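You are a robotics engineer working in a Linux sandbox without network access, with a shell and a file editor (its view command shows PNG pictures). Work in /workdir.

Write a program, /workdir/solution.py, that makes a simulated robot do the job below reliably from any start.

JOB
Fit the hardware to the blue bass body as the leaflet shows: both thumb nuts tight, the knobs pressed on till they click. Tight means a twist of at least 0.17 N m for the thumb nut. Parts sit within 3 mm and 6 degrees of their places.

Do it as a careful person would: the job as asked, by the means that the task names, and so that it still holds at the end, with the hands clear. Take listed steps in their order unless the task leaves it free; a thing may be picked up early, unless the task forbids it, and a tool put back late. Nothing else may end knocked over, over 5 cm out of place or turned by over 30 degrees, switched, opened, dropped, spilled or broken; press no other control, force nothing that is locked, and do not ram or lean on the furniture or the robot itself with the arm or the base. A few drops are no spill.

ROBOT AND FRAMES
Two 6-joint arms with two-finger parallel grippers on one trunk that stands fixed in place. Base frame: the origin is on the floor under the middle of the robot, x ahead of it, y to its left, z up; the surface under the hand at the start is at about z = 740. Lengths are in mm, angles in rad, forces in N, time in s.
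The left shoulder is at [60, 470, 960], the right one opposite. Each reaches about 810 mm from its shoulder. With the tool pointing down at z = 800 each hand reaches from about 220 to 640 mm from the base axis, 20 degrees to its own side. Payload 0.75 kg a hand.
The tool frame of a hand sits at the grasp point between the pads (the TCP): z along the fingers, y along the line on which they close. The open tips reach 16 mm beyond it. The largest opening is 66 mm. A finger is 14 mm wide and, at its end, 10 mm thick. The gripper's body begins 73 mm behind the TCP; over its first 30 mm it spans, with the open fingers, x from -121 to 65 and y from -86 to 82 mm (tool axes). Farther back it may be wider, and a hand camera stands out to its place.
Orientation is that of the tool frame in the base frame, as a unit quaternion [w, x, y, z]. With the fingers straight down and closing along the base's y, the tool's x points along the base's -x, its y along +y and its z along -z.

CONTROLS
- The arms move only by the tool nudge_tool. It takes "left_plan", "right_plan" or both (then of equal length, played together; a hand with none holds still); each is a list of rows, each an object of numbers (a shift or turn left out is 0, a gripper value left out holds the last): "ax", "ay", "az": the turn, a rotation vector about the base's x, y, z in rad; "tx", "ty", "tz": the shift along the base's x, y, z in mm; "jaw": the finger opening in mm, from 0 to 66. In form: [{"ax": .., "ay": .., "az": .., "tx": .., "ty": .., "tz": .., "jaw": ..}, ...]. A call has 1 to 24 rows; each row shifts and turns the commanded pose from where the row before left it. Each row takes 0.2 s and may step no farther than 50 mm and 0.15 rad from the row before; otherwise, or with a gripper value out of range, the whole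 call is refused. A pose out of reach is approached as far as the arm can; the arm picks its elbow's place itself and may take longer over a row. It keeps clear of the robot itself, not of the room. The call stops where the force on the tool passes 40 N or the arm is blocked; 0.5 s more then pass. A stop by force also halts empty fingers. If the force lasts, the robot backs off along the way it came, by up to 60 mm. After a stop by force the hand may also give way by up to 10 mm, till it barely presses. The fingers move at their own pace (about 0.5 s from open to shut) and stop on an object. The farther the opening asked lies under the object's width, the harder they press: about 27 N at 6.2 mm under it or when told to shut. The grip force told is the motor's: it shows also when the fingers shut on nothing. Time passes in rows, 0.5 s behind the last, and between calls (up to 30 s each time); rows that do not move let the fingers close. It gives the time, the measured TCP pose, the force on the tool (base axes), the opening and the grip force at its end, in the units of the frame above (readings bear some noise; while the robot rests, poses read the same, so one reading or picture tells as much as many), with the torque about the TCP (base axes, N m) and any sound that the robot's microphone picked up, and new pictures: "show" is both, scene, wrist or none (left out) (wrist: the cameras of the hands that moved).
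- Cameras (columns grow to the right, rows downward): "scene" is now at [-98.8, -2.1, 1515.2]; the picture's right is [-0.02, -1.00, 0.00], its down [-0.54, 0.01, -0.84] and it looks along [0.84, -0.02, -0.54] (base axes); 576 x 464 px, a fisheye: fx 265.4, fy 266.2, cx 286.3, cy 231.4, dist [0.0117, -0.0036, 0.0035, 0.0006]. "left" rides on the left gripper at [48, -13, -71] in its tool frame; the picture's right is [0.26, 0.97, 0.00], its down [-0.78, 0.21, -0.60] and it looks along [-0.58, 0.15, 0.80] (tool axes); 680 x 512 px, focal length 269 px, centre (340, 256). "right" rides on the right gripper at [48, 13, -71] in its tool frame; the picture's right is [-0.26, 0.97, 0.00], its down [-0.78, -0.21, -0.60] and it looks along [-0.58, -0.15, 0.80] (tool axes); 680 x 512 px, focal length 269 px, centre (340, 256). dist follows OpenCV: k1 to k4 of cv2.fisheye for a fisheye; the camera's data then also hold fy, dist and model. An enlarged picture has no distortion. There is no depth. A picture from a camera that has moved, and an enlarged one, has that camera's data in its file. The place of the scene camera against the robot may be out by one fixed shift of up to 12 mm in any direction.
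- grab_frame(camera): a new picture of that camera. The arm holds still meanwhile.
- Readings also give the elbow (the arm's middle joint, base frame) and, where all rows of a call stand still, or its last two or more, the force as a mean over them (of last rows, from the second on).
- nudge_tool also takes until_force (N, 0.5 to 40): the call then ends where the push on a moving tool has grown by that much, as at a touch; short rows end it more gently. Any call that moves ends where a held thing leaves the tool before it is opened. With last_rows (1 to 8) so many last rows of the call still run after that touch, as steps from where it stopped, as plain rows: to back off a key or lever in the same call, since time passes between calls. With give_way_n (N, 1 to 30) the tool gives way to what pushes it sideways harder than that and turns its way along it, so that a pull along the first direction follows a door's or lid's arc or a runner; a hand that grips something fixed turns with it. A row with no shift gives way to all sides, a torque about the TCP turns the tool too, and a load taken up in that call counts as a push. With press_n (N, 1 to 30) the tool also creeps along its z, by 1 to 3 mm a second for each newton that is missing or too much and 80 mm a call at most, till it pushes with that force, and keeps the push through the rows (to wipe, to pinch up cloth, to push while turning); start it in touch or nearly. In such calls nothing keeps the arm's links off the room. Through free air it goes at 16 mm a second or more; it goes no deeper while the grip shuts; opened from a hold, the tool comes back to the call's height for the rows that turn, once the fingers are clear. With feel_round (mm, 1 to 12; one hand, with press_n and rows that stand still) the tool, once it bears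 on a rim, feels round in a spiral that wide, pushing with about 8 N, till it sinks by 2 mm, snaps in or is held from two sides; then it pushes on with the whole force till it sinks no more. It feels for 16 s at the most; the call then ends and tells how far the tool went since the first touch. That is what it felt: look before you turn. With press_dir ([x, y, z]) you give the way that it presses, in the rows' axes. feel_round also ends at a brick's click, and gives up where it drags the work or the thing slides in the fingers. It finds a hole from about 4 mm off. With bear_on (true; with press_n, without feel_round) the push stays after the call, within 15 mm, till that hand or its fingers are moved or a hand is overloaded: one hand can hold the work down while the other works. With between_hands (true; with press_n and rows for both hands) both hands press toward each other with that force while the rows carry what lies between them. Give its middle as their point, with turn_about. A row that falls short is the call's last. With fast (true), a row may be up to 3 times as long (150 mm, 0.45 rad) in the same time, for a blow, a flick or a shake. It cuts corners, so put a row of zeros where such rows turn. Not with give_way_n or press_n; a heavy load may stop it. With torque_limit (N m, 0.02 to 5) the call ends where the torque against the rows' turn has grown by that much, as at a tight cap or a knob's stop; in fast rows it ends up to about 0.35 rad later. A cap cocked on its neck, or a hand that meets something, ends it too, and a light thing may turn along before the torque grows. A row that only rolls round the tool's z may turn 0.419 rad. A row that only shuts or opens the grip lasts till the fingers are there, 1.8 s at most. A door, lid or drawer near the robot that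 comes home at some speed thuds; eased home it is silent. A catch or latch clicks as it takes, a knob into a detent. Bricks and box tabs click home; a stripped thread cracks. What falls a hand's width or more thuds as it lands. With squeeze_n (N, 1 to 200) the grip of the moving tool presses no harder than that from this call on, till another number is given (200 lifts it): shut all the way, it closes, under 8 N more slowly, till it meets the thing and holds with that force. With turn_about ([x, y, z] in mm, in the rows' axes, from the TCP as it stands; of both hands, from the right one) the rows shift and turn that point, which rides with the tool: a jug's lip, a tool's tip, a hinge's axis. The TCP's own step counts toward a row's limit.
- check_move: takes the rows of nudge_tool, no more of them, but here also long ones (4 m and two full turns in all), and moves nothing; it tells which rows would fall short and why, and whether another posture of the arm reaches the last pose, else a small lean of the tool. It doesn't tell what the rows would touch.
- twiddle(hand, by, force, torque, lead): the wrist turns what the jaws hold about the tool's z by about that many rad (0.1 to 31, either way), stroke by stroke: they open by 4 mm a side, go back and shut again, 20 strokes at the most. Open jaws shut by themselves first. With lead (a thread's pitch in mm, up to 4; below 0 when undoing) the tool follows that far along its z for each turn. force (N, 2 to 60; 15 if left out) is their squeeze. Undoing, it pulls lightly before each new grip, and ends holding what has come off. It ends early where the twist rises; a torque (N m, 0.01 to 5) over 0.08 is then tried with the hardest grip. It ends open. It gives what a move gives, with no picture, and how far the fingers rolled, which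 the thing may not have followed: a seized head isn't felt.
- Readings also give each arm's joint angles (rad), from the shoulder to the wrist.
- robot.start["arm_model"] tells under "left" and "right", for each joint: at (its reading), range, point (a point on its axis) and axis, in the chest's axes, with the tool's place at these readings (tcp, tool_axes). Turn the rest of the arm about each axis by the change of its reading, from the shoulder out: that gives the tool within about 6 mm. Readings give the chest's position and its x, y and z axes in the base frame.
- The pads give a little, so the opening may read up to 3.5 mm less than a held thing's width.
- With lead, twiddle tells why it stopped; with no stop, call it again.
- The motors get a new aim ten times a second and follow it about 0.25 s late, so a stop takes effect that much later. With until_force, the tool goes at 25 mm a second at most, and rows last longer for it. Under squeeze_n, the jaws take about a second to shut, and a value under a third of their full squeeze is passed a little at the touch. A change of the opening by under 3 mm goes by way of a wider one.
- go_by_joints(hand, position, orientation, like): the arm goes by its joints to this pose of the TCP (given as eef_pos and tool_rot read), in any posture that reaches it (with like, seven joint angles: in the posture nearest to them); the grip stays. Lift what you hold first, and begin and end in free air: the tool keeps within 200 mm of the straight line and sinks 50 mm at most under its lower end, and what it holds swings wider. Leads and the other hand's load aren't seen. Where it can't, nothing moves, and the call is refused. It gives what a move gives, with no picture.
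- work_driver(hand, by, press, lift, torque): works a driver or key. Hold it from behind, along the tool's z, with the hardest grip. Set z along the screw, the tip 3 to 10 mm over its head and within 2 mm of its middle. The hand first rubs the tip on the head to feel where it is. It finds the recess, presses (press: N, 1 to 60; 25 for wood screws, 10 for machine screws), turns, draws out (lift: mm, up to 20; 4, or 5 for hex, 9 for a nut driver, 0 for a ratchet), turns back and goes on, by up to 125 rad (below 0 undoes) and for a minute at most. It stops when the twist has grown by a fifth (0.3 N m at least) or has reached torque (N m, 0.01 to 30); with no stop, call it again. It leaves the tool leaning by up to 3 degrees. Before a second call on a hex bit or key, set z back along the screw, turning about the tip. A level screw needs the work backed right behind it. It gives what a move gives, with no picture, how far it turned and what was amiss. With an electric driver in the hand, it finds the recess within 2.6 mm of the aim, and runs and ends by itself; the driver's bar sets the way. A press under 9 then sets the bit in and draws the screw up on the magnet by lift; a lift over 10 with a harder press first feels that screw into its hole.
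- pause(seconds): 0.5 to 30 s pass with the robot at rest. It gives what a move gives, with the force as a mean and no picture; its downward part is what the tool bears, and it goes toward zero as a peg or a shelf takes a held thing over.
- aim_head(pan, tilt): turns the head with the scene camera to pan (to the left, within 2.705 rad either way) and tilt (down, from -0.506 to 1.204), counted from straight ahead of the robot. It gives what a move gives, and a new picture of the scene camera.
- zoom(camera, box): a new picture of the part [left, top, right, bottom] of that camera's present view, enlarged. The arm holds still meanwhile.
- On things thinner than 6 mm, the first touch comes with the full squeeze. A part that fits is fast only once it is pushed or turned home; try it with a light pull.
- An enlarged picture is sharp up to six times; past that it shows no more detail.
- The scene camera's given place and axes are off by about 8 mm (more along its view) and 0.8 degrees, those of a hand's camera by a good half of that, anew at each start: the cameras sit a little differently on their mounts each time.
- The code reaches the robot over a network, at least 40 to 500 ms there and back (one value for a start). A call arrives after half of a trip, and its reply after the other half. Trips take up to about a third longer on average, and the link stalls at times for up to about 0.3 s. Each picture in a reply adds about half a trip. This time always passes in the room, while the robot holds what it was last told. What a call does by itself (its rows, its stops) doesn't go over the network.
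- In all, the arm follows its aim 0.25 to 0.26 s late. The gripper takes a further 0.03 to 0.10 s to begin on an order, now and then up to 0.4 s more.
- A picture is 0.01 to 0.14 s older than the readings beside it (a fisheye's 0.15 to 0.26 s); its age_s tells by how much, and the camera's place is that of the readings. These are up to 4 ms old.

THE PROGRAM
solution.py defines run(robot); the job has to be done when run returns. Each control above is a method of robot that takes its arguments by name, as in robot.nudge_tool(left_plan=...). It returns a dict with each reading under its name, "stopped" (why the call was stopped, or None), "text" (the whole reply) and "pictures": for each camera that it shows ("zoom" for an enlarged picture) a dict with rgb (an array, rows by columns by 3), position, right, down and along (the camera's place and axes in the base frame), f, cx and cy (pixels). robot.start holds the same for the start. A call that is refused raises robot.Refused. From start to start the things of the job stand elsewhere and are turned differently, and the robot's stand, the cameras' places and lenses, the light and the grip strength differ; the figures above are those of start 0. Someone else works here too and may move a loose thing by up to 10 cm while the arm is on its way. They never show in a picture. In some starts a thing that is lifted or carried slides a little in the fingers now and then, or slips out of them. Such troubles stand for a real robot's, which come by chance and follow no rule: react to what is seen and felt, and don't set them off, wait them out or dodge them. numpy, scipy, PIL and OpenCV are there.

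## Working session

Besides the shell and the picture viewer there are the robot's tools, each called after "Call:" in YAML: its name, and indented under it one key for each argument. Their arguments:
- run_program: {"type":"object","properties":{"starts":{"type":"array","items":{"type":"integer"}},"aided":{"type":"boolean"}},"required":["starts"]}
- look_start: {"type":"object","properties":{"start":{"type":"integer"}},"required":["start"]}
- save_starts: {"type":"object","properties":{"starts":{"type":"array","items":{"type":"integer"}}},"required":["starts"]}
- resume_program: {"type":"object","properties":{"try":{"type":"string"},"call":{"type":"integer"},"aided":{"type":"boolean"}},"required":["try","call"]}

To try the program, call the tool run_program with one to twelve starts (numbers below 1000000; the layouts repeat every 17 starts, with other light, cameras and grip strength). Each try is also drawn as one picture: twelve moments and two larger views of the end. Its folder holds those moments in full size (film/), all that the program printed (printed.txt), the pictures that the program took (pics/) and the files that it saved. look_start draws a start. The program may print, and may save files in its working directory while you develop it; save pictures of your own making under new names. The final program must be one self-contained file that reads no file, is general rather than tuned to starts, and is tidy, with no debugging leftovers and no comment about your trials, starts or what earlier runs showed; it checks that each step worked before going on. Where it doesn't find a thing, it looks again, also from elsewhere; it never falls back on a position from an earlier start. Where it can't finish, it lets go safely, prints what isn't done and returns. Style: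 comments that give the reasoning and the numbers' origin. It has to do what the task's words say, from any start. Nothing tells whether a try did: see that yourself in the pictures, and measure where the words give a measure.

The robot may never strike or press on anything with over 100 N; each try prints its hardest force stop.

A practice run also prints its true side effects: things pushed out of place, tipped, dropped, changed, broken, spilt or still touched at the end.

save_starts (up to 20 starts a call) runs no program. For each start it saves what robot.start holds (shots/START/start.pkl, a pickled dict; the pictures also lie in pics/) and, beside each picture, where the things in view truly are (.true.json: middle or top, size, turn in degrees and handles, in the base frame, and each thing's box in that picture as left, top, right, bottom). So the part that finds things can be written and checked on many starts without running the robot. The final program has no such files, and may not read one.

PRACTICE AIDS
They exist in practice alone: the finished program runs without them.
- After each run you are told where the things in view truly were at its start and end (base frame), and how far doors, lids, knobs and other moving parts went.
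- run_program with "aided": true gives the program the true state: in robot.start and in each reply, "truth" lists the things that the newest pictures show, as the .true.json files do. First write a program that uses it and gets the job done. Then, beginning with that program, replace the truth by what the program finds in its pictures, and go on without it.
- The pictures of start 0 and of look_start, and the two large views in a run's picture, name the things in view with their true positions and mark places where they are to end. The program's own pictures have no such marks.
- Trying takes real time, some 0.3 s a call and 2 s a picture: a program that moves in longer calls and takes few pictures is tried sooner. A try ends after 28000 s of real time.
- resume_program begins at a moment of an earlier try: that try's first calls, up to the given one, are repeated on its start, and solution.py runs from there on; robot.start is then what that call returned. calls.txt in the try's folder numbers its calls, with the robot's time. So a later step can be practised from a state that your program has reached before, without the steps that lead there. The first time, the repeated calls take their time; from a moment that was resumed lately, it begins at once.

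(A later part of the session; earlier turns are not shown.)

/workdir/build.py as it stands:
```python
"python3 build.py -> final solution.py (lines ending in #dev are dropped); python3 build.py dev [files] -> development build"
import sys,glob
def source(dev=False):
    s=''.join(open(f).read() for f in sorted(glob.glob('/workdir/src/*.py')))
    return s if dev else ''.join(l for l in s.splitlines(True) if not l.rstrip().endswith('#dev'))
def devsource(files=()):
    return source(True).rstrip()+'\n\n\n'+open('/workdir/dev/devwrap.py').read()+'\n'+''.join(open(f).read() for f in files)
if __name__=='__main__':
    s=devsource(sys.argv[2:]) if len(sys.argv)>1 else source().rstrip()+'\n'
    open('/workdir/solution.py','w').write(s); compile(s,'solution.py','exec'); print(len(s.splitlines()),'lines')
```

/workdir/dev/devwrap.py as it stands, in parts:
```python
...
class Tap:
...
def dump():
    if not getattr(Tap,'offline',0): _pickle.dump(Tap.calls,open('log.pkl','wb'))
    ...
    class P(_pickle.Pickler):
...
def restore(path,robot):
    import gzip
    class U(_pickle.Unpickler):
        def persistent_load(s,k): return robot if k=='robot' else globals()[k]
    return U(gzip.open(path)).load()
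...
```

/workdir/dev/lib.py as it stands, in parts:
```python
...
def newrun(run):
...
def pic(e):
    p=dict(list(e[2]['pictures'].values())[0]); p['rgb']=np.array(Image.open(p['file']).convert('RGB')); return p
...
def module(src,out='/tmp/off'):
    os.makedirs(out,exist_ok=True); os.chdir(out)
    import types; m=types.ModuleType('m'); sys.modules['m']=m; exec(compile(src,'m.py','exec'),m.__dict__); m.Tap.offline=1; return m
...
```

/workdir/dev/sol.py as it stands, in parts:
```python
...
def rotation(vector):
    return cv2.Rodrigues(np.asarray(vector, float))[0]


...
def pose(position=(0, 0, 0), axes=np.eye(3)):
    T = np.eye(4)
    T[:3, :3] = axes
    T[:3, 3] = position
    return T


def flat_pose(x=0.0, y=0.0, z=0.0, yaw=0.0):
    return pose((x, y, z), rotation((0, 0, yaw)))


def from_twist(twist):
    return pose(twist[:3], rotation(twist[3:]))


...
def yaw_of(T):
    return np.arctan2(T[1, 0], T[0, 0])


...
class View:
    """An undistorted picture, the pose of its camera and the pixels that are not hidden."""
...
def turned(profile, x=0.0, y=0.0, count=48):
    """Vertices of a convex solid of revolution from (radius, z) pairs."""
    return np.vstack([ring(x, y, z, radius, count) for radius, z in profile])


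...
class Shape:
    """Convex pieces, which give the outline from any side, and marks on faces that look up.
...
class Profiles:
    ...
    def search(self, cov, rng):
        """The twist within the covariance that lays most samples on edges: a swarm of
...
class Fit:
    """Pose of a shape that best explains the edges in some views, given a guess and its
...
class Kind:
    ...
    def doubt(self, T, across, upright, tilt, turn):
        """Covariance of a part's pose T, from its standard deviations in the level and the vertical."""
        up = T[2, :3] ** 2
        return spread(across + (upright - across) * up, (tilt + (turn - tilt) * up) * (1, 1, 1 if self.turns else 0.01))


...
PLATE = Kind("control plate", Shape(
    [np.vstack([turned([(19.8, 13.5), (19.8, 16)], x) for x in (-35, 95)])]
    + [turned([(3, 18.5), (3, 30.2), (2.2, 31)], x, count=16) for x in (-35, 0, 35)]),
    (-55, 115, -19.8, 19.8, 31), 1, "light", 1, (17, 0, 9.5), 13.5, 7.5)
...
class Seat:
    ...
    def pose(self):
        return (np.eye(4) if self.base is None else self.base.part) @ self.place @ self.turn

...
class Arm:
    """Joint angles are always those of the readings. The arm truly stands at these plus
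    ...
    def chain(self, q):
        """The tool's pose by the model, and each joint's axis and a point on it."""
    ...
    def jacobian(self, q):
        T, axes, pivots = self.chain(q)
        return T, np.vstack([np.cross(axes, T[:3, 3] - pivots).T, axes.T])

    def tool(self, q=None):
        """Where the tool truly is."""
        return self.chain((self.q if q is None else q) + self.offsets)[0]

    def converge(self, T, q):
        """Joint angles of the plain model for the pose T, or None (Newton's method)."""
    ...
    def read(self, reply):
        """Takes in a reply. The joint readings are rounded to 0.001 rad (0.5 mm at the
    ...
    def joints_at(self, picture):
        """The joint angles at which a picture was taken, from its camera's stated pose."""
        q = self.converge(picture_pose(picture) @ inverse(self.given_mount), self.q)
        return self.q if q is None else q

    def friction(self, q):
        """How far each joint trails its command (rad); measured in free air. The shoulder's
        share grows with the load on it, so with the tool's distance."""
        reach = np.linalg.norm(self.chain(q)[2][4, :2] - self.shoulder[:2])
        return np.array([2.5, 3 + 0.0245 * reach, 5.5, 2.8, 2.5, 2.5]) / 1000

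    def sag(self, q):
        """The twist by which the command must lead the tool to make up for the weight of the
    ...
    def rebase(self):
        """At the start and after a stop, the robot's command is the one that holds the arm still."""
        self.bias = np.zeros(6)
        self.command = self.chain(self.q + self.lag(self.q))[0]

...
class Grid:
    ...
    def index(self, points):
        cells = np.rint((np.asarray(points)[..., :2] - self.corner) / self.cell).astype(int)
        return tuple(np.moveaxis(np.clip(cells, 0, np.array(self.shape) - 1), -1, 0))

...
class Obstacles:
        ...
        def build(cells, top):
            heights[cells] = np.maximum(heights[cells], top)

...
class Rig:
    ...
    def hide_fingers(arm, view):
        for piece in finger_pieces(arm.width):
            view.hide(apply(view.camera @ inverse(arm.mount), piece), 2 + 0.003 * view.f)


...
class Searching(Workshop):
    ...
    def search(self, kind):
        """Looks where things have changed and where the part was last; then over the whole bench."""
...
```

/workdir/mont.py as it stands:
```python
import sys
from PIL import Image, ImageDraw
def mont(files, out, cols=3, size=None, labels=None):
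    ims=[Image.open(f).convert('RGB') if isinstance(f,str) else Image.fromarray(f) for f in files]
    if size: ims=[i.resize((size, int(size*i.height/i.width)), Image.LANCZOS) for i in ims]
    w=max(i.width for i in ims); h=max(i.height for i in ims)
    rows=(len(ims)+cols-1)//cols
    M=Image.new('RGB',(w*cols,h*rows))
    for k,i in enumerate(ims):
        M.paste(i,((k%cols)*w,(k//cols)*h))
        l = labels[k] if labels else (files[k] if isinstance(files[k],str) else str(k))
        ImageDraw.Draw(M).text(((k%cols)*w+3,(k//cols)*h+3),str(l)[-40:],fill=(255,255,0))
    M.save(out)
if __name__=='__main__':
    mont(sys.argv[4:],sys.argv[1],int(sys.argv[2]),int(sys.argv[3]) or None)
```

```bash
cd /workdir; ls runs/022_start61/fits | awk -F_ '$1>=580 && $1<=700' | tr '\n' ' '; ls runs/022_start60/fits | awk -F_ '$1>=520 && $1<=660' | tr '\n' ' '; cat dev/pfit.py; cat src/20_edges.py
```

```text
0583_hover_control_plate.jpg 0592_landmarks.jpg 0593_held1.jpg 0593_held4.jpg 0607_held1.jpg 0607_held4.jpg 0615_hover_control_plate.jpg 0622_landmarks.jpg 0623_held1.jpg 0623_held4.jpg 0631_landmarks.jpg 0632_held1.jpg 0632_held4.jpg 0646_held1.jpg 0646_held4.jpg 0653_hover_control_plate.jpg 0661_landmarks.jpg 0662_held1.jpg 0662_held4.jpg 0677_landmarks.jpg 0678_held1.jpg 0678_held4.jpg 0692_landmarks.jpg 0693_held1.jpg 0693_held4.jpg 0523_hover_control_plate.jpg 0539_landmarks.jpg 0540_held1.jpg 0540_held4.jpg 0546_held1.jpg 0546_held4.jpg 0554_hover_control_plate.jpg 0563_landmarks.jpg 0564_held1.jpg 0564_held4.jpg 0574_landmarks.jpg 0575_held1.jpg 0575_held4.jpg 0594_landmarks.jpg 0598_landmarks.jpg 0599_seat_control_plate.jpg 0599_seat_control_plate1.jpg 0605_hover_knob.jpg 0616_landmarks.jpg 0617_seat_control_plate.jpg 0618_held1.jpg 0618_held4.jpg 0632_held1.jpg 0632_held4.jpg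 0640_hover_knob.jpg 0647_landmarks.jpg 0648_seat_control_plate.jpg 0649_held1.jpg 0649_held4.jpg from lib import *
from scipy.spatial import cKDTree
def refine(views,make,p,T,free=(0,1,2,5),shift=.3,iters=8,fixed=(),first=spread(4,(.01,.01,3)),verbose=True):
    "fit shape parameters p (dict) and pose; each view may shift a little"
    names=[k for k in p if k not in fixed]; p=dict(p)
    if first is not None: T=Fit(views,make(**p),T,first).T
    sh=np.zeros((len(views),2))
    for it in range(iters):
        win=max(1.3,4-it*.6); rows=[];rhs=[]
        S=make(**p); S2=[make(**{**p,n:p[n]+.05}) for n in names]
        for k,v in enumerate(views):
            v2=View.__new__(View); v2.__dict__=dict(v.__dict__); v2.centre=v.centre+sh[k]
            pr=Profiles([v2],S,T,spread(1e-3,1e-3)*0); 
            if pr.count<5: continue
            pr=Profiles([v2],S,T,spread(3*win/v.f*150/3.2,1e-3))
            off,found=pr.nearest_edges(win)
            cols=[pr.J[:,list(free)]]
            for s2 in S2:
                e=s2.edges(v2,T); _,px,nn,_=Profiles.lay_out(v2,e,T)
                _,i=cKDTree(np.c_[e[:,:3],5*nn]).query(np.c_[pr.rows[:,:3],5*pr.normals])
                d=((px[i]-pr.pixels)*(nn[i]+pr.normals)/2).sum(1)/.05
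                d[abs(d)>3*v.f/100]=0
                cols.append(d[:,None])
            Z=np.zeros((pr.count,2*len(views))); Z[:,2*k:2*k+2]=pr.normals
            w=np.sqrt(found/(1+(off/(.6*win))**2)**2)
            rows.append(np.hstack(cols+[Z])*w[:,None]); rhs.append(off*w)
        A=np.vstack(rows); b=np.concatenate(rhs); n=A.shape[1]
        pri=np.r_[[1e-3]*(len(free)+len(names)),np.repeat([150/(shift*v.f) for v in views],2)**2*4]
        x0=np.r_[np.zeros(len(free)+len(names)),sh.ravel()]
        N=A.T@A+np.diag(pri); x=np.linalg.solve(N+.3*np.eye(n),A.T@b-pri*x0)
        tw=np.zeros(6); tw[list(free)]=x[:len(free)]; T=T@from_twist(tw)
        for nme,d in zip(names,x[len(free):]): p[nme]+=d
        sh+=x[len(free)+len(names):].reshape(-1,2)
    sd=np.sqrt(np.diag(np.linalg.inv(N)))[len(free):]
    if verbose: print('T',T[:3,3],round(np.degrees(yaw_of(T)),2),'rms',round(np.sqrt((b**2).mean()),2),{k:'%.2f(%.2f)'%(p[k],s) for k,s in zip(names,sd)},'shifts',sh.ravel())
    return p,T
def show(views,S,T,cols=2,g=.8,size=None):
    ims=[]
    for v in views:
        im=bright(v.rgb,g).copy()
        for u in v.project(apply(T,S.edges(v,T)[:,:3]))[0]: cv2.circle(im,tuple((u*16).round().astype(int)),12,(255,0,0),-1,cv2.LINE_AA,4)
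        ims.append(im)
    return ims
def sheet(ims,cols,f='/workdir/pics/m.png'):
    h=max(i.shape[0] for i in ims); w=max(i.shape[1] for i in ims)
    ims=[np.pad(i,((0,h-i.shape[0]),(0,w-i.shape[1]),(0,0))) for i in ims]
    ims+= [0*ims[0]]*(-len(ims)%cols)
    save(np.vstack([np.hstack(ims[k:k+cols]) for k in range(0,len(ims),cols)]),f)

# ---------------------------------------------------------------------------
# Pictures, and fitting the edges of a known shape to them
# ---------------------------------------------------------------------------

# Signed edge detectors: weights on the steps of log red, green and blue from the
# outside of an outline to its inside. ANY takes a step of whatever colour.
ANY = (0.0, 0.0, 0.0)
DARKER = (-0.58, -0.58, -0.58)
LIGHTER = (0.58, 0.58, 0.58)
WARMER = (0.7, 0.0, -0.7)


def picture_pose(picture):
    axes = np.stack([picture["right"], picture["down"], picture["along"]], 1)
    u, _, vt = np.linalg.svd(axes)
    return pose(picture["position"], u @ vt)


class View:
    """An undistorted picture, the pose of its camera and the pixels that are not hidden."""

    def __init__(self, picture, camera):
        self.rgb = np.ascontiguousarray(picture["rgb"])
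        self.f = float(picture["f"])
        self.centre = np.array([picture["cx"], picture["cy"]], float)
        self.camera = camera
        self.smooth = cv2.GaussianBlur(self.rgb.astype(np.float32), (0, 0), 0.7)
        self.open = np.zeros(self.rgb.shape[:2], np.uint8)
        self.open[2:-2, 2:-2] = 1

    def project(self, points):
        """Pixel coordinates (whole numbers at the pixels' middles) and depths."""
        local = apply(inverse(self.camera), points)
        depth = local[..., 2]
        return self.centre - 0.5 + self.f * local[..., :2] / np.maximum(depth, 1)[..., None], depth

    def on_level(self, pixels, z):
        """Where the rays through these pixels meet the level z."""
        plane = (np.asarray(pixels, float) - self.centre + 0.5) / self.f
        rays = np.concatenate([plane, np.ones_like(plane[..., :1])], -1) @ self.camera[:3, :3].T
        eye = self.camera[:3, 3]
        return eye + rays * ((z - eye[2]) / np.minimum(rays[..., 2], -1e-3))[..., None]

    def cover(self, image, points, margin=0):
        """Clears in `image` what the convex hull of the points covers."""
        pixels, depth = self.project(points)
        if (depth > 1).sum() >= 3:
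            hull = cv2.convexHull(np.clip(pixels[depth > 1], -2e4, 2e4).round().astype(np.int32))
            cv2.fillConvexPoly(image, hull, 0)
            if margin >= 1:
                cv2.polylines(image, [hull], True, 0, int(2 * margin))

    def hide(self, points, margin=0):
        self.cover(self.open, points, margin)

    def shows(self, points):
        pixels, depth = self.project(points)
        return (depth > 1) & (sample(self.open, pixels, cv2.INTER_NEAREST) > 0)


def sample(image, pixels, how=cv2.INTER_LINEAR):
    """Values of the image at pixels of any array shape; zero outside."""
    flat = np.clip(pixels, -1e4, 1e4).astype(np.float32).reshape(-1, 2)
    if not len(flat):
        return np.zeros(pixels.shape[:-1] + image.shape[2:], image.dtype)
    grid = np.pad(flat, ((0, -len(flat) % 256), (0, 0))).reshape(-1, 256, 2)
    values = cv2.remap(image, grid, None, how).reshape((-1,) + image.shape[2:])
    return values[:len(flat)].reshape(pixels.shape[:-1] + image.shape[2:])


def segment(a, b, inward, detector=ANY, step=1.5):
    """Edge samples along a straight line: rows of point, direction, inward, detector."""
    a, b = np.array(a, float), np.array(b, float)
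    count = max(2, round(np.linalg.norm(b - a) / step))
    points = a + (np.arange(count)[:, None] + 0.5) / count * (b - a)
    return np.c_[points, np.tile(np.r_[unit(b - a), inward, detector], (count, 1))]


def rectangle(x, y, z, length, width, detector=ANY, step=1.5):
    """Edge samples round a level rectangle, its very corners left out."""
    a, b, rows = length / 2, width / 2, []
    for s in (-1, 1):
        rows.append(segment((x + s * a, y - b + 0.5, z), (x + s * a, y + b - 0.5, z), (-s, 0, 0), detector, step))
        rows.append(segment((x - a + 0.5, y + s * b, z), (x + a - 0.5, y + s * b, z), (0, -s, 0), detector, step))
    return np.vstack(rows)


def ring(x, y, z, radius, count=24):
    angle = np.arange(count) * 2 * np.pi / count
    return np.c_[x + radius * np.cos(angle), y + radius * np.sin(angle), np.full(count, float(z))]


def circle(x, y, z, radius, detector=ANY, count=16):
    points = ring(x, y, z, radius, count)
    inward = unit([x, y, z] - points)
    return np.c_[points, np.cross(inward, (0, 0, 1)), inward, np.tile(detector, (count, 1))]


def moved(T, rows):
    """Edge samples taken from the frame of T to the frame that T is given in."""
    R = T[:3, :3].T
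    return np.c_[apply(T, rows[:, :3]), rows[:, 3:6] @ R, rows[:, 6:9] @ R, rows[:, 9:]]


def turned(profile, x=0.0, y=0.0, count=48):
    """Vertices of a convex solid of revolution from (radius, z) pairs."""
    return np.vstack([ring(x, y, z, radius, count) for radius, z in profile])


def block(xs, ys, zs, rounding=0.0):
    """Vertices of a box whose edges are rounded."""
    if not rounding:
        return corners(xs, ys, zs)
    inner = corners(*[(low + rounding, high - rounding) for low, high in (xs, ys, zs)])
    ball = unit(corners((0, 0.4, 1), (0, 0.4, 1), (0, 0.4, 1))[1:])
    return np.vstack([c + rounding * ball * np.sign(c - inner.mean(0)) for c in inner])


class Shape:
    """Convex pieces, which give the outline from any side, and marks on faces that look up.
    Screens are pieces that only hide; what lies under the floor is sunk out of sight."""

    def __init__(self, pieces=(), marks=(), step=1.5, screens=(), floor=-np.inf):
        self.pieces = list(pieces)
        self.marks = np.vstack(marks) if len(marks) else np.zeros((0, 12))
        self.step = step
        self.screens = list(screens)
        self.floor = floor
        self.points = np.vstack(self.pieces + [self.marks[:, :3]])

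    def edges(self, view, T):
        """The edge samples that the view can show with the shape at T."""
        eye = apply(inverse(T), view.camera[:3, 3])
        pixels = [view.project(apply(T, piece))[0].astype(np.float32) for piece in self.pieces + self.screens]
        orders = [cv2.convexHull(p, returnPoints=False).ravel() for p in pixels]
        hulls = [p[order] for p, order in zip(pixels, orders)]
        rows = [self.marks[self.marks[:, 2] < eye[2]] if self.pieces else self.marks]
        for k, piece in enumerate(self.pieces + self.screens):
            # Only a piece that stands above a mark can hide it.
            marks = rows[0]
            covered = within(hulls[k], view.project(apply(T, marks[:, :3]))[0], 2)
            rows[0] = marks[~(covered & (marks[:, 2] < piece[:, 2].max() - 1))]
        for k, piece in enumerate(self.pieces):
            outline = self.outline(piece[orders[k]], piece.mean(0), eye)
            for other, hull in zip(self.pieces + self.screens, hulls):
                if other is not piece:
                    covered = within(hull, view.project(apply(T, outline[:, :3]))[0], 2)
                    outline = outline[~(covered & (outline[:, 2] < other[:, 2].max() + 2))]
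            rows.append(outline)
        rows = np.vstack(rows)
        return rows[view.shows(apply(T, rows[:, :3])) & (rows[:, 2] > self.floor)]

    def outline(self, loop, middle, eye):
        sides = np.roll(loop, -1, 0) - loop
        sight = unit(loop - eye)
        lengths = np.linalg.norm(np.cross(sides, sight), axis=1) + 1e-9
        ends = np.cumsum(lengths)
        along = np.arange(self.step / 2, ends[-1], self.step)
        k = np.searchsorted(ends, along)
        points = loop[k] + sides[k] * (1 - (ends[k] - along) / lengths[k])[:, None]
        inward = unit(np.cross(sides[k], sight[k]))
        inward *= np.sign(((middle - points) * inward).sum(1))[:, None]
        return np.c_[points, unit(sides[k]), inward, np.zeros_like(points)]


def within(hull, pixels, margin):
    """Which pixels lie in a convex polygon or within the margin of it."""
    sides = unit(np.roll(hull, -1, 0) - hull)
    outward = np.c_[sides[:, 1], -sides[:, 0]]
    outward *= np.sign(((hull - hull.mean(0)) * outward).sum())
    return (pixels @ outward.T - (hull * outward).sum(1) < margin).all(1)


class Profiles:
    """Colour profiles across the expected edges, and how each edge moves with the pose."""

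    def __init__(self, views, shape, T, cov):
        parts = [self.lay_out(view, shape.edges(view, T), T) for view in views]
        self.rows, self.pixels, self.normals, self.J = (np.concatenate(column) for column in zip(*parts))
        self.view_of = np.concatenate([np.full(len(part[0]), k) for k, part in enumerate(parts)])
        self.count = len(self.rows)
        if not self.count:
            return
        self.sigma = np.sqrt(np.einsum("ij,jk,ik->i", self.J, cov, self.J))
        self.reach = int(np.clip(3.2 * np.percentile(self.sigma, 90) + 4, 6, 220))
        offsets = np.arange(-self.reach, self.reach + 1.0)
        colours, shown = [], []
        for view, (_, pixels, normals, _) in zip(views, parts):
            line = pixels[:, None] + offsets[:, None] * normals[:, None]
            aside = 1.2 * normals[:, None, ::-1] * (1, -1)
            colours.append(sum(sample(view.smooth, line + k * aside) for k in (-1, 0, 1)) / 3)
            shown.append(sample(view.open, line, cv2.INTER_NEAREST))
        self.colours = np.concatenate(colours)
        # Steps of the logarithm count alike in light and shade; the 12 grey levels
        # keep the grain of the darkest parts from counting as edges.
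        steps = np.gradient(np.log(self.colours + 12), axis=1)
        detector = self.rows[:, 9:]
        signed = np.einsum("isc,ic->is", steps, detector)
        strength = np.where(detector.any(1)[:, None], np.maximum(signed, 0), np.linalg.norm(steps, axis=2))
        self.strength = strength * ndimage.minimum_filter1d(np.concatenate(shown), 3, axis=1)

    @staticmethod
    def lay_out(view, rows, T):
        points = rows[:, :3]

        def shift(direction):
            return (view.project(apply(T, points + 0.01 * direction))[0] - pixels) / 0.01

        pixels = view.project(apply(T, points))[0]
        normals = unit(shift(rows[:, 3:6]))[:, ::-1] * (1, -1)
        normals *= np.where((shift(rows[:, 6:9]) * normals).sum(1) < 0, -1, 1)[:, None]
        by_shift = np.stack([(shift(axis) * normals).sum(1) for axis in np.eye(3)], 1)
        return rows, pixels, normals, np.c_[by_shift, np.cross(points, by_shift)]

    def search(self, cov, rng):
        """The twist within the covariance that lays most samples on edges: a swarm of
        guesses, thinned and drawn tighter as the edges are sharpened."""
        response = (self.strength / (self.strength + 0.08)).astype(np.float32)
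        root = np.linalg.cholesky(cov)
        pick = np.arange(0, self.count, max(1, self.count // 160))
        response, moves = response[pick], (self.J[pick] @ root).astype(np.float32)
        swarm = 1.3 * rng.standard_normal((3000, 6)).astype(np.float32)
        scale = 0.3
        while True:
            blur = scale * np.median(self.sigma)
            widened = ndimage.maximum_filter1d(response, 2 * int(blur / 2) + 1, axis=1)
            widened = np.pad(ndimage.gaussian_filter1d(widened, max(0.5, blur / 2), axis=1), ((0, 0), (1, 1)))
            index = np.clip(np.rint(swarm @ moves.T) + self.reach + 1, 0, 2 * self.reach + 2).astype(np.intp)
            score = widened[np.arange(len(pick)), index].mean(1) - 0.002 * (swarm ** 2).sum(1)
            swarm = swarm[np.argsort(-score)[:50]]
            if blur < 0.6:
                return root @ swarm[0]
            swarm = np.repeat(swarm, 24, 0) + scale * rng.standard_normal((1200, 6)).astype(np.float32)
            scale *= 0.65

    def nearest_edges(self, window):
        """Offset in pixels to the best edge near each sample, and whether there is one."""
        offsets = np.arange(-self.reach, self.reach + 1.0)
        strength, rows = self.strength, np.arange(self.count)
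        peaks = strength * (strength >= ndimage.maximum_filter1d(strength, 3, axis=1))
        worth = peaks / (peaks + 0.15) * np.exp(-0.5 * (offsets / window) ** 2)
        k = worth[:, 3:-3].argmax(1) + 3
        # The logarithm draws an edge toward its dark side, so its place is taken from the
        # plain colours: it lies where they have gone half of their way.
        local = self.colours[rows[:, None], k[:, None] + np.arange(-3, 4)]
        steps = np.diff(local, axis=1)
        way = unit(local[:, 5] - local[:, 1])
        weight = np.maximum(np.einsum("isc,ic->is", steps, way), 0) ** 2 + 1e-9
        found = offsets[k] + weight @ (np.arange(6) - 2.5) / weight.sum(1)
        return found, peaks[rows, k] > 0.035


class Fit:
    """Pose of a shape that best explains the edges in some views, given a guess and its
    covariance (a twist in the shape's frame). `support` is the share of the visible edge
    samples that found an edge; `information` and `pull` are the normal equations."""

    PIXEL_NOISE = 0.8  # generous, as the errors along one edge are not independent

    def __init__(self, views, shape, guess, cov):
        self.T, self.cov, self.support, self.count, self.missed = guess, cov, 0.0, 0, 0
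        rng = np.random.default_rng(0)
        for share in (1.0, 0.06):
            profiles = Profiles(views, shape, self.T, share * cov)
            if profiles.count < 12:
                return
            if np.median(profiles.sigma) > 1.0:
                self.T = self.T @ from_twist(profiles.search(share * cov, rng))
        prior = np.linalg.inv(cov)
        for window in (2.5, 1.8, 1.4, 1.2):
            profiles = Profiles(views, shape, self.T, 0 * cov)
            if profiles.count < 12:
                return
            offsets, found = profiles.nearest_edges(window)
            J, step = profiles.J, np.zeros(6)
            astray = to_twist(inverse(guess) @ self.T)
            for _ in range(4):
                misfit = offsets - J @ step
                weight = found / (1 + (misfit / (0.5 * window)) ** 2) ** 2 / self.PIXEL_NOISE ** 2
                self.information = (J.T * weight) @ J
                step = np.linalg.solve(self.information + prior, J.T @ (weight * offsets) - prior @ astray)
            self.T = self.T @ from_twist(step)
        misfit = offsets - J @ step
        self.pull = J.T @ (weight * misfit)
        self.cov = np.linalg.inv(self.information + prior)
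        self.profiles, self.misfit = profiles, misfit
        self.matched = found & (abs(misfit) < 1.3)
        self.support, self.count, self.missed = self.matched.mean(), int(self.matched.sum()), int((~self.matched).sum())
```

```bash
cd /workdir; python3 mont.py pics/m.png 3 600 runs/022_start61/fits/0583_hover_control_plate.jpg runs/022_start61/fits/0622_landmarks.jpg runs/022_start61/fits/0623_held1.jpg runs/022_start60/fits/0599_seat_control_plate.jpg runs/022_start60/fits/0599_seat_control_plate1.jpg runs/022_start60/fits/0648_seat_control_plate.jpg
```

```text
(no output)
```

View /workdir/pics/m.png

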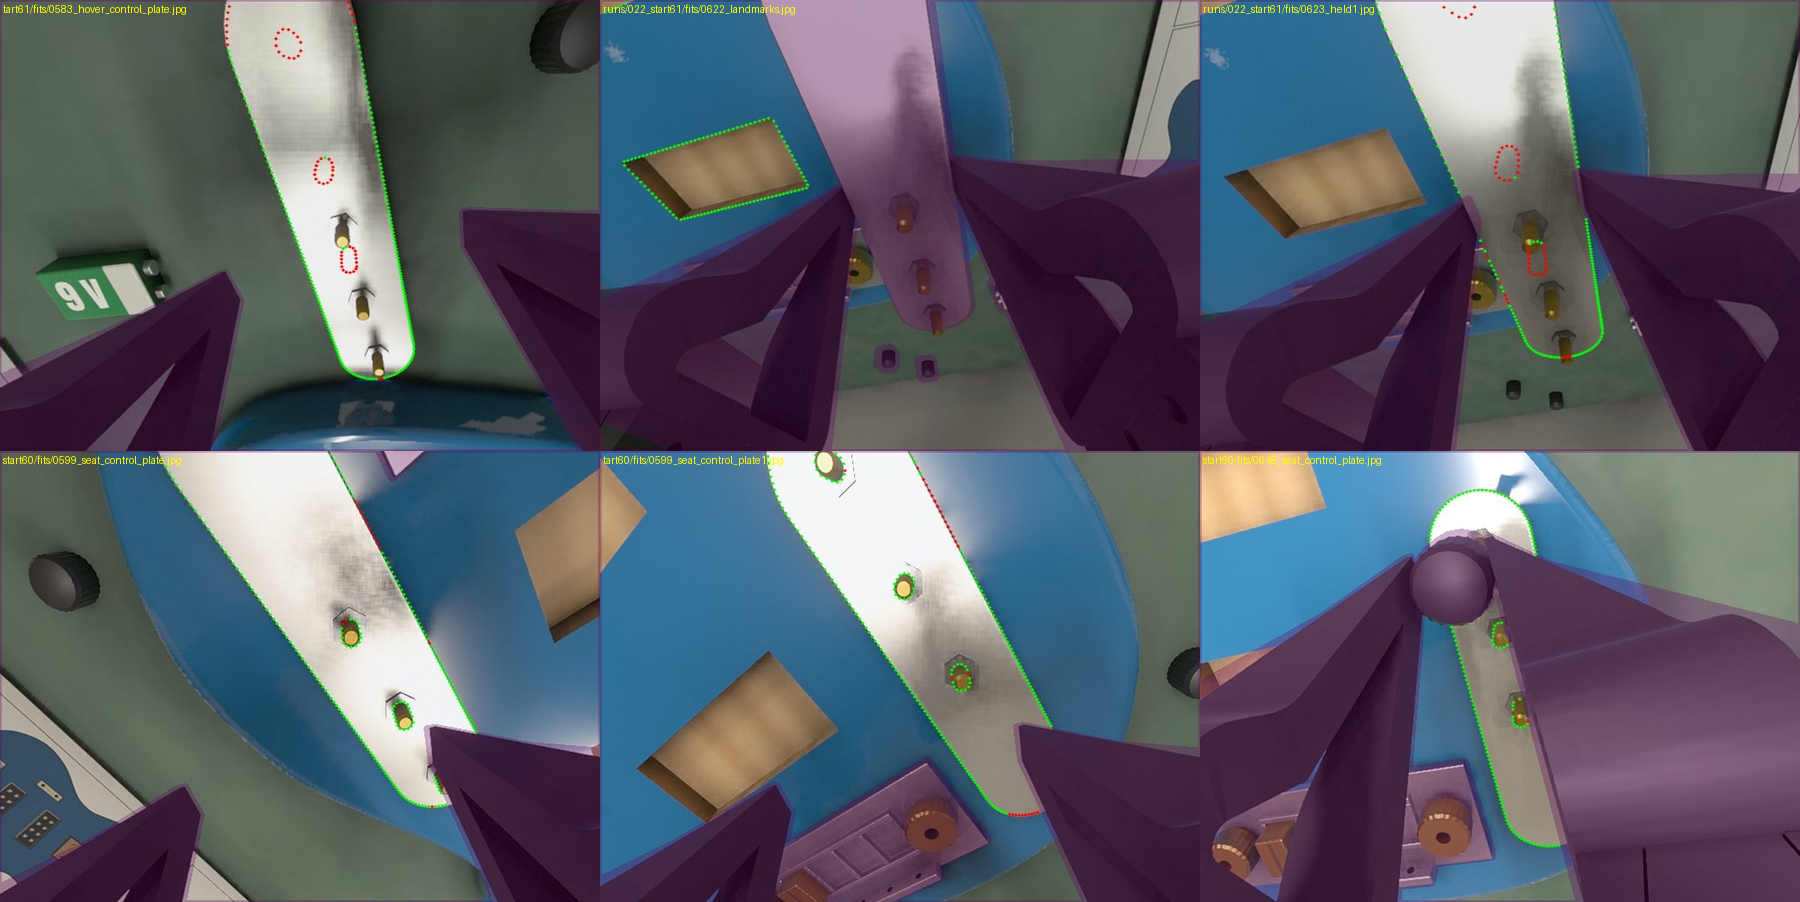

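```bash
cd /workdir; grep -a "inspect control\|inspect batt\|inspect bridge" runs/022*/notes.txt | cut -c1-170; ls -la dev/*.pkl; cat dev/collect.py; ls runs/022_start61/fits | grep -i "inspect_con"
```

```text
runs/022_start58/notes.txt:[78] inspect battery right 0.3 {'thumb nut': 0.25, 'saddle': 0.48, 'thumb rest': 0.35, 'battery': 0.93, 'knob': 0.26} 144 [ 429.36 -536.14  741
runs/022_start58/notes.txt:[84] inspect control plate right 0.2 {'bridge': 0.26, 'control plate': 0.85} 249 [ 498.85 -444.68  742.42   -0.24    0.17  -92.09]
runs/022_start58/notes.txt:[90] inspect bridge right 0.2 {'bridge': 0.89} 404 [ 363.46 -416.75  740.57   -0.2    -0.89   -1.16]
runs/022_start59/notes.txt:[76] inspect battery right 0.5 {'thumb nut': 0.2, 'saddle': 0.33, 'thumb rest': 0.24, 'battery': 0.9, 'knob': 0.31} 131 [ 612.68 -586.    740.3
runs/022_start59/notes.txt:[83] inspect control plate right 0.5 {'bridge': 0.27, 'control plate': 0.83} 250 [ 468.19 -496.27  741.16    0.44    2.18  104.45]
runs/022_start59/notes.txt:[89] inspect bridge right 0.2 {'bridge': 0.92} 437 [ 313.   -396.11  740.51   -0.31   -0.09    0.85]
runs/022_start60/notes.txt:[76] inspect battery right 0.4 {'thumb nut': 0.25, 'saddle': 0.33, 'thumb rest': 0.43, 'battery': 0.92, 'knob': 0.18} 138 [ 409.4  -547.98  740
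runs/022_start60/notes.txt:[79] inspect control plate right 0.4 {'bridge': 0.28, 'control plate': 0.83} 245 [ 542.84 -533.54  741.23    0.01   -0.19   21.86]
runs/022_start60/notes.txt:[83] inspect bridge right 0.2 {'bridge': 0.92} 433 [ 308.88 -458.55  740.44   -0.27   -0.09   -6.28]
runs/022_start61/notes.txt:[80] inspect control plate right 0.5 {'bridge': 0.28, 'control plate': 0.82} 248 [ 500.82 -491.46  741.75    0.41    2.18  105.76]
runs/022_start61/notes.txt:[82] inspect bridge right 0.2 {'bridge': 0.87} 401 [ 321.15 -446.77  739.94    1.09    1.22 -131.59]
runs/022_start61/notes.txt:[84] inspect battery right 0.3 {'thumb nut': 0.19, 'saddle': 0.44, 'thumb rest': 0.25, 'battery': 0.91} 138 [ 603.07 -435.14  740.45   -0.57   
runs/022_start62/notes.txt:[82] inspect bridge right 0.3 {'bridge': 0.95, 'control plate': 0.47} 457 [ 351.7  -469.65  738.7    -0.97   -0.35   15.65]
runs/022_start62/notes.txt:[84] inspect control plate right 0.4 {'control plate': 0.7} 210 [ 480.8  -431.04  739.33   -0.12    0.08  -84.52]
runs/022_start62/notes.txt:[86] inspect battery right 0.5 {'saddle': 0.42, 'thumb rest': 0.35, 'battery': 0.91} 138 [ 651.49 -440.93  737.51   -0.34    0.2    83.85]
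runs/022_start63/notes.txt:[81] inspect battery right 0.3 {'saddle': 0.38, 'thumb rest': 0.35, 'battery': 0.79, 'knob': 0.28} 122 [ 259.46 -491.48  738.03   -0.09   -0.06
runs/022_start63/notes.txt:[83] inspect control plate right 0.4 {'bridge': 0.28, 'control plate': 0.89} 267 [ 508.3  -449.37  738.76   -0.92    1.15  -98.12]
runs/022_start63/notes.txt:[85] inspect bridge right 0.3 {'bridge': 0.73} 340 [ 370.5  -405.34  736.08    0.38   -0.92   -1.55]
-rw-r--r-- 1 agent agent     2774 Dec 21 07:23 dev/body_views.pkl
-rw-r--r-- 1 agent agent  7485352 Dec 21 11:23 dev/fits_020_start51.pkl
-rw-r--r-- 1 agent agent  3966860 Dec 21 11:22 dev/fits_020_start52.pkl
-rw-r--r-- 1 agent agent  6561753 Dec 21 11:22 dev/fits_020_start53.pkl
-rw-r--r-- 1 agent agent 31835955 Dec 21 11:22 dev/fits_020_start55.pkl
-rw-r--r-- 1 agent agent 24785521 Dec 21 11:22 dev/fits_020_start56.pkl
-rw-r--r-- 1 agent agent 21041772 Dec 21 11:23 dev/fits_020_start57.pkl
-rw-r--r-- 1 agent agent   200992 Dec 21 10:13 dev/inspects.pkl
"replays the stretches after each checkpoint of a run of x10 and stores the inputs of every fit"
from lib import *
import gzip
run=sys.argv[1]; m=module(build.devsource(['/workdir/dev/x10.py']),'/tmp/off_'+run); out=[]; seen=set()
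def draw(fit,views,tag):
    key=(R.k,tag)
    if key in seen: return
    seen.add(key); out.append(dict(run=run,call=R.k,tag=tag,T=fit.T,support=fit.support,kind=getattr(J.held,'kind',None) and J.held.kind.name,
        views=[dict(jpg=cv2.imencode('.png',v.rgb)[1],f=v.f,centre=v.centre,camera=v.camera,open=np.packbits(v.open)) for v in views]))
m.draw=draw; m.checkpoint=lambda *a:None; m.Tap.calls=[0]
R=Replay(run); tags=dict((int(l[1:l.index(']')]),l.split('CHECKPOINT')[1].strip()) for l in open(f'/workdir/runs/{run}/notes.txt') if 'CHECKPOINT' in l)
for k,tag in tags.items():
    if tag.startswith('offered'): continue
    R.k=k; J=m.restore(f'/workdir/runs/{run}/ckpt/%04d.pkl'%k,R)
    done=[i for i,s in enumerate(J.seats) if s.part is not None]; todo=[s for s in J.seats[max(done+[-1])+1:] if s.kind is not m.NUT]
    try: m.place(J,todo[0])
    except Exception as e: print(k,tag,repr(e)[:80])
pickle.dump(out,open(f'/workdir/dev/fits_{run}.pkl','wb')); print(run,len(out))
0080_inspect_control_plate.jpg
```

```bash
cd /workdir; python3 mont.py pics/m.png 3 600 runs/022_start{58,59,60,61,62,63}/fits/*inspect_control_plate.jpg
```

```text
(no output)
```

View /workdir/pics/m.png

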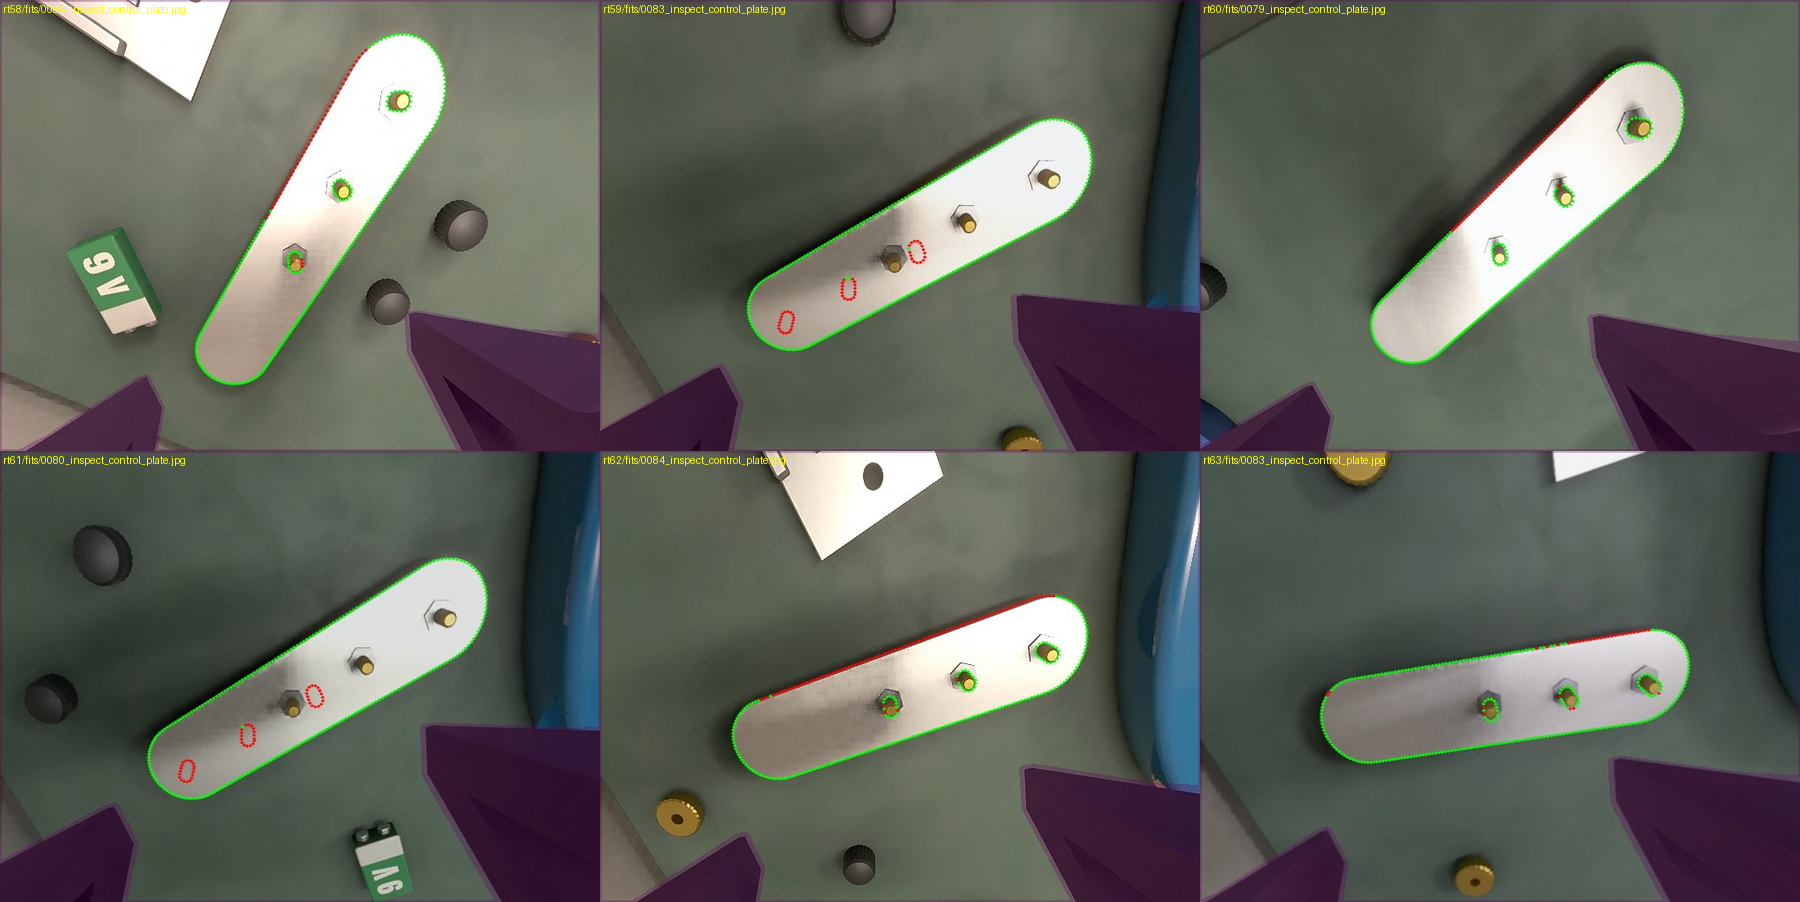

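```bash
cd /workdir; cat >> dev/lib.py <<'E'
_runs={}
def runjob(run):
    "the log of a run and its calibrated job (first checkpoint)"
    if run not in _runs:
        if 'm' not in sys.modules: module(build.devsource([])); os.chdir('/workdir')
        m=sys.modules['m']; _runs[run]=newrun(run),m.restore(sorted(glob.glob(f'/workdir/runs/{run}/ckpt/*.pkl'))[0],None)
    return _runs[run]
def view_at(run,call,mask=True):
    L,J=runjob(run); arm=getattr(J.rig,L[call][1]['camera']); p=pic(L[call])
    arm.read(next(e[2] for e in L[call::-1] if 'left_eef_pos' in e[2])); q=arm.joints_at(p); v=View(p,arm.tool(q)@arm.mount); v.arm,v.q=arm,q
    if mask: Rig.hide_fingers(arm,v)
    return v
def notes(run,word):
    import re
    return [(int(l[1:l.index(']')]),l[l.index(']')+2:].strip()) for l in open(f'/workdir/runs/{run}/notes.txt',errors='ignore') if l.startswith('[') and re.search(word,l)]
def lastvec(s): return np.array(s[s.rindex('[')+1:s.rindex(']')].split(),float)
def untw(v): return from_twist(np.r_[v[:3],np.radians(v[3:])])
E
cat > dev/t48.py <<'E'
from lib import *
def make(lo,hi,r,top):
    return Shape([np.vstack([turned([(r, lo), (r, hi)], x) for x in (-35, 95)])]+[turned([(3, hi+2.5), (3, top-.8), (2.2, top)], x, count=16) for x in (-35, 0, 35)])
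data=[]
for run in sorted(os.listdir('runs')):
    if run[:3] in('019','020','022') and glob.glob(f'runs/{run}/ckpt/*'):
        for c,l in notes(run,'inspect control')[:1]:
            T=untw(lastvec(l)); T=flat_pose(*T[:3,3],yaw_of(T)); data.append((run,view_at(run,c),T))
flip=flat_pose(60,0,0,np.pi)
best=[]
S=make(14.6,16,19.8,31)
for run,v,T in data:
    f=[Fit([v],S,G,PLATE.doubt(G,6,1.5,.5,5)) for G in (T,T@flip)]; print(run,[round(x.support,2) for x in f]); best.append((v,max(f,key=lambda x:x.support).T))
for p in [(13.5,16,19.8,31),(14.2,16,19.8,31),(14.6,16,19.8,31),(15,16,19.8,31),(15.5,16,19.8,31),(14.6,16,20,31),(15,16,20,31),(15,16,19.6,31),(15,16,20,30),(15,16,20,32)]:
    f=[Fit([v],make(*p),T,PLATE.doubt(T,1,1.5,.5,1)) for v,T in best]
    print(p,'%.3f'%np.mean([x.support for x in f]),'rms %.3f'%np.mean([np.minimum(abs(x.misfit),2).mean() for x in f]),'z %.2f'%np.mean([x.T[2,3]-runjob(d[0])[1].bench.level for x,d in zip(f,data)]))
E
python3 -W ignore dev/t48.py
```

```text
019_start43 [np.float64(0.92), np.float64(0.82)]
019_start44 [np.float64(0.83), np.float64(0.94)]
019_start45 [np.float64(0.94), np.float64(0.83)]
019_start46 [np.float64(0.84), np.float64(0.95)]
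019_start47 [np.float64(0.82), np.float64(0.92)]
019_start48 [np.float64(0.91), np.float64(0.71)]
019_start49 [np.float64(0.03), np.float64(0.03)]
019_start50 [np.float64(0.83), np.float64(0.96)]
020_start51 [np.float64(0.83), np.float64(0.88)]
020_start52 [np.float64(0.82), np.float64(0.83)]
020_start53 [np.float64(0.93), np.float64(0.8)]
020_start55 [np.float64(1.0), np.float64(0.82)]
020_start56 [np.float64(0.84), np.float64(0.94)]
020_start57 [np.float64(0.82), np.float64(0.96)]
022_start58 [np.float64(0.93), np.float64(0.83)]
022_start59 [np.float64(0.84), np.float64(0.88)]
022_start60 [np.float64(0.94), np.float64(0.82)]
022_start61 [np.float64(0.83), np.float64(0.95)]
022_start62 [np.float64(0.95), np.float64(0.83)]
022_start63 [np.float64(0.96), np.float64(0.83)]
(13.5, 16, 19.8, 31) 0.841 rms 0.484 z -0.30
(14.2, 16, 19.8, 31) 0.869 rms 0.431 z -0.19
(14.6, 16, 19.8, 31) 0.894 rms 0.397 z -0.20
(15, 16, 19.8, 31) 0.896 rms 0.373 z -0.18
(15.5, 16, 19.8, 31) 0.903 rms 0.354 z -0.12
(14.6, 16, 20, 31) 0.848 rms 0.489 z -0.89
(15, 16, 20, 31) 0.873 rms 0.445 z -0.89
(15, 16, 19.6, 31) 0.912 rms 0.343 z 0.62
(15, 16, 20, 30) 0.885 rms 0.420 z -0.86
(15, 16, 20, 32) 0.871 rms 0.440 z -0.88
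```

```bash
cd /workdir; cat > dev/t49.py <<'E'
from lib import *
np.set_printoptions(precision=1,suppress=True,linewidth=200,formatter={'float':lambda v:'%6.1f'%v})
from t46 import trace
rows=[]
for run in sorted(os.listdir('runs')):
    if run[:3] not in('019','020','022'): continue
    for side in('right','left'):
        L=pickle.load(open(f'runs/{run}/log.pkl','rb')); a=Arm(side,L[0][2]); seg=0
        for i,(n,kw,r) in enumerate(L):
            if side+'_eef_pos' not in r: continue
            rr=kw.get(side+'_plan',[]) if n=='nudge_tool' else []
            for row in rr: a.command=pose(a.command[:3,3]+[row.get(k,0) for k in('tx','ty','tz')],rotation([row.get(k,0) for k in('ax','ay','az')])@a.command[:3,:3])
            b=a.q; a.read(r)
            if n in('twiddle',) or rr and (r['stopped'] or 'out of reach' in r['text'] or 'press_n' in kw): a.rebase(); seg+=1; continue
            if not rr: continue
            qc=a.converge(a.command,a.q); T,ax,pv=a.chain(a.q)
            if qc is None: continue
            last=rr[-1]; d=np.linalg.solve(a.jacobian(a.q)[1],[last.get(k,0) for k in('tx','ty','tz','ax','ay','az')])
            rows.append(dict(g=(run,side,seg),i=i,q=a.q.copy(),qc=qc,dq=a.q-b,last=d,T=T,J=a.jacobian(a.q)[1],ax=ax,pv=pv,n=len(rr),w=a.width,grip=a.grip,sag=a.sag(a.q),fr=a.friction(a.q)))
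pickle.dump(rows,open('/tmp/rows.pkl','wb')); print(len(rows))
E
python3 -W ignore dev/t49.py
cat > dev/t50.py <<'E'
from lib import *
import collections
np.set_printoptions(precision=1,suppress=True,linewidth=200,formatter={'float':lambda v:'%6.1f'%v})
rows=pickle.load(open('/tmp/rows.pkl','rb'))
R=[r for r in rows if r['T'][2,3]>850 and r['n']>2]
cnt=collections.Counter(r['g'] for r in R); R=[r for r in R if cnt[r['g']]>12]; G=sorted(set(r['g'] for r in R)); print(len(R),len(G))
z=np.array([0,0,1.])
def feats(r,model):
    T,ax,pv=r['T'],r['ax'],r['pv']; F=[]; E=np.eye(6); way=np.clip(r['last']/.006,-1,1)
    def torque(point): return np.einsum('ij,ij->i',np.cross(point-pv,-z),ax)
    load=torque(pv[4])
    for j in range(6): F.append(E[j]*way[j])
    for j in (1,2): F.append(E[j]*way[j]*abs(load[j])/500)
    if model=='old': return np.array(F).T,np.linalg.solve(r['J'],r['sag'])
    for j in (1,2): F+= [E[j]*load[j]/500]
    F+=[E[1]*torque(pv[2])[1]/500]
    for j in (1,2,3,4,5):
        F+=[E[j]*(np.cross(T[:3,k],-z)@ax[j]) for k in (0,2)]
    if model=='joint+':
        F+=[E[j]*r['q'][j] for j in range(6)]
    return np.array(F).T,np.zeros(6)
for model,frame in(('old','base'),('old','tool'),('joint','tool'),('joint+','tool'),('joint','tool+joint')):
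    A=[];Y=[]
    for g in G:
        X=[];y=[];B=[]
        for r in R:
            if r['g']!=g: continue
            F,known=feats(r,model); X.append(F); y.append(1e3*(r['qc']-r['q']-known)); M=np.eye(6); M[:3,:3]*=500
            if frame!='base': M[3:,3:]=r['T'][:3,:3]
            b=np.linalg.solve(r['J'],M); B.append(np.hstack([b,np.eye(6)]) if frame=='tool+joint' else b)
        X,y,B=np.vstack(X),np.concatenate(y),np.vstack(B); P=lambda v:v-B@np.linalg.lstsq(B,v,rcond=None)[0]
        A.append(P(X)); Y.append(P(y))
    A,Y=np.vstack(A),np.concatenate(Y); c=np.linalg.lstsq(A,Y,rcond=None)[0]; e=(Y-A@c).reshape(-1,6)
    print(model,frame,'sd',e.std(0),'mad',1.48*np.median(abs(e),0)); print('   ',c)
E
python3 -W ignore dev/t50.py
```

```text
5675
1761 65
old base sd [   5.6    7.5    9.9    9.5   10.4    8.8] mad [   3.7    5.8    6.9    4.6    7.3    5.6]
    [   0.9   -0.1    2.1    0.3    2.4    5.7   15.5    7.8]
old tool sd [   3.7    6.0    7.8    3.6    6.7    5.4] mad [   3.3    5.2    6.2    3.0    6.0    4.4]
    [   1.4   -1.5    1.1    2.4    2.3    3.9   16.9    9.8]
joint tool sd [   3.6    5.5    7.4    3.0    5.6    4.8] mad [   3.1    4.5    5.3    2.8    4.3    4.0]
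    [   1.4    0.6    7.4    3.2    4.1    4.2   14.1    1.8  -19.3  -15.5   -1.7   -0.7   -3.7    0.2   -0.7   -0.0   -8.9   -0.7   -6.7   32.2 33709.1]
joint+ tool sd [   3.6    5.4    7.4    2.9    5.6    4.8] mad [   3.1    4.5    5.3    2.7    4.2    3.9]
    [   1.4    1.0    3.8    3.2    4.1    4.2   13.5    7.5  -13.9  -24.9  -29.6   -0.7   -3.7   -0.0   -0.5    0.1  -10.1    0.1   -3.9   27.0 29418.5   -0.5   12.6    2.1   -1.3    1.5   -0.1]
joint tool+joint sd [   3.5    5.3    7.1    2.8    5.4    4.7] mad [   3.1    4.3    5.1    2.5    4.1    4.0]
    [   1.3    0.7    5.4    3.1    4.2    4.3   13.8    5.2  -11.0  -30.2   -9.5   -0.5   -4.3   -0.2   -1.1    0.2   -9.0   -0.1   -5.9   14.7 13604.3]
```

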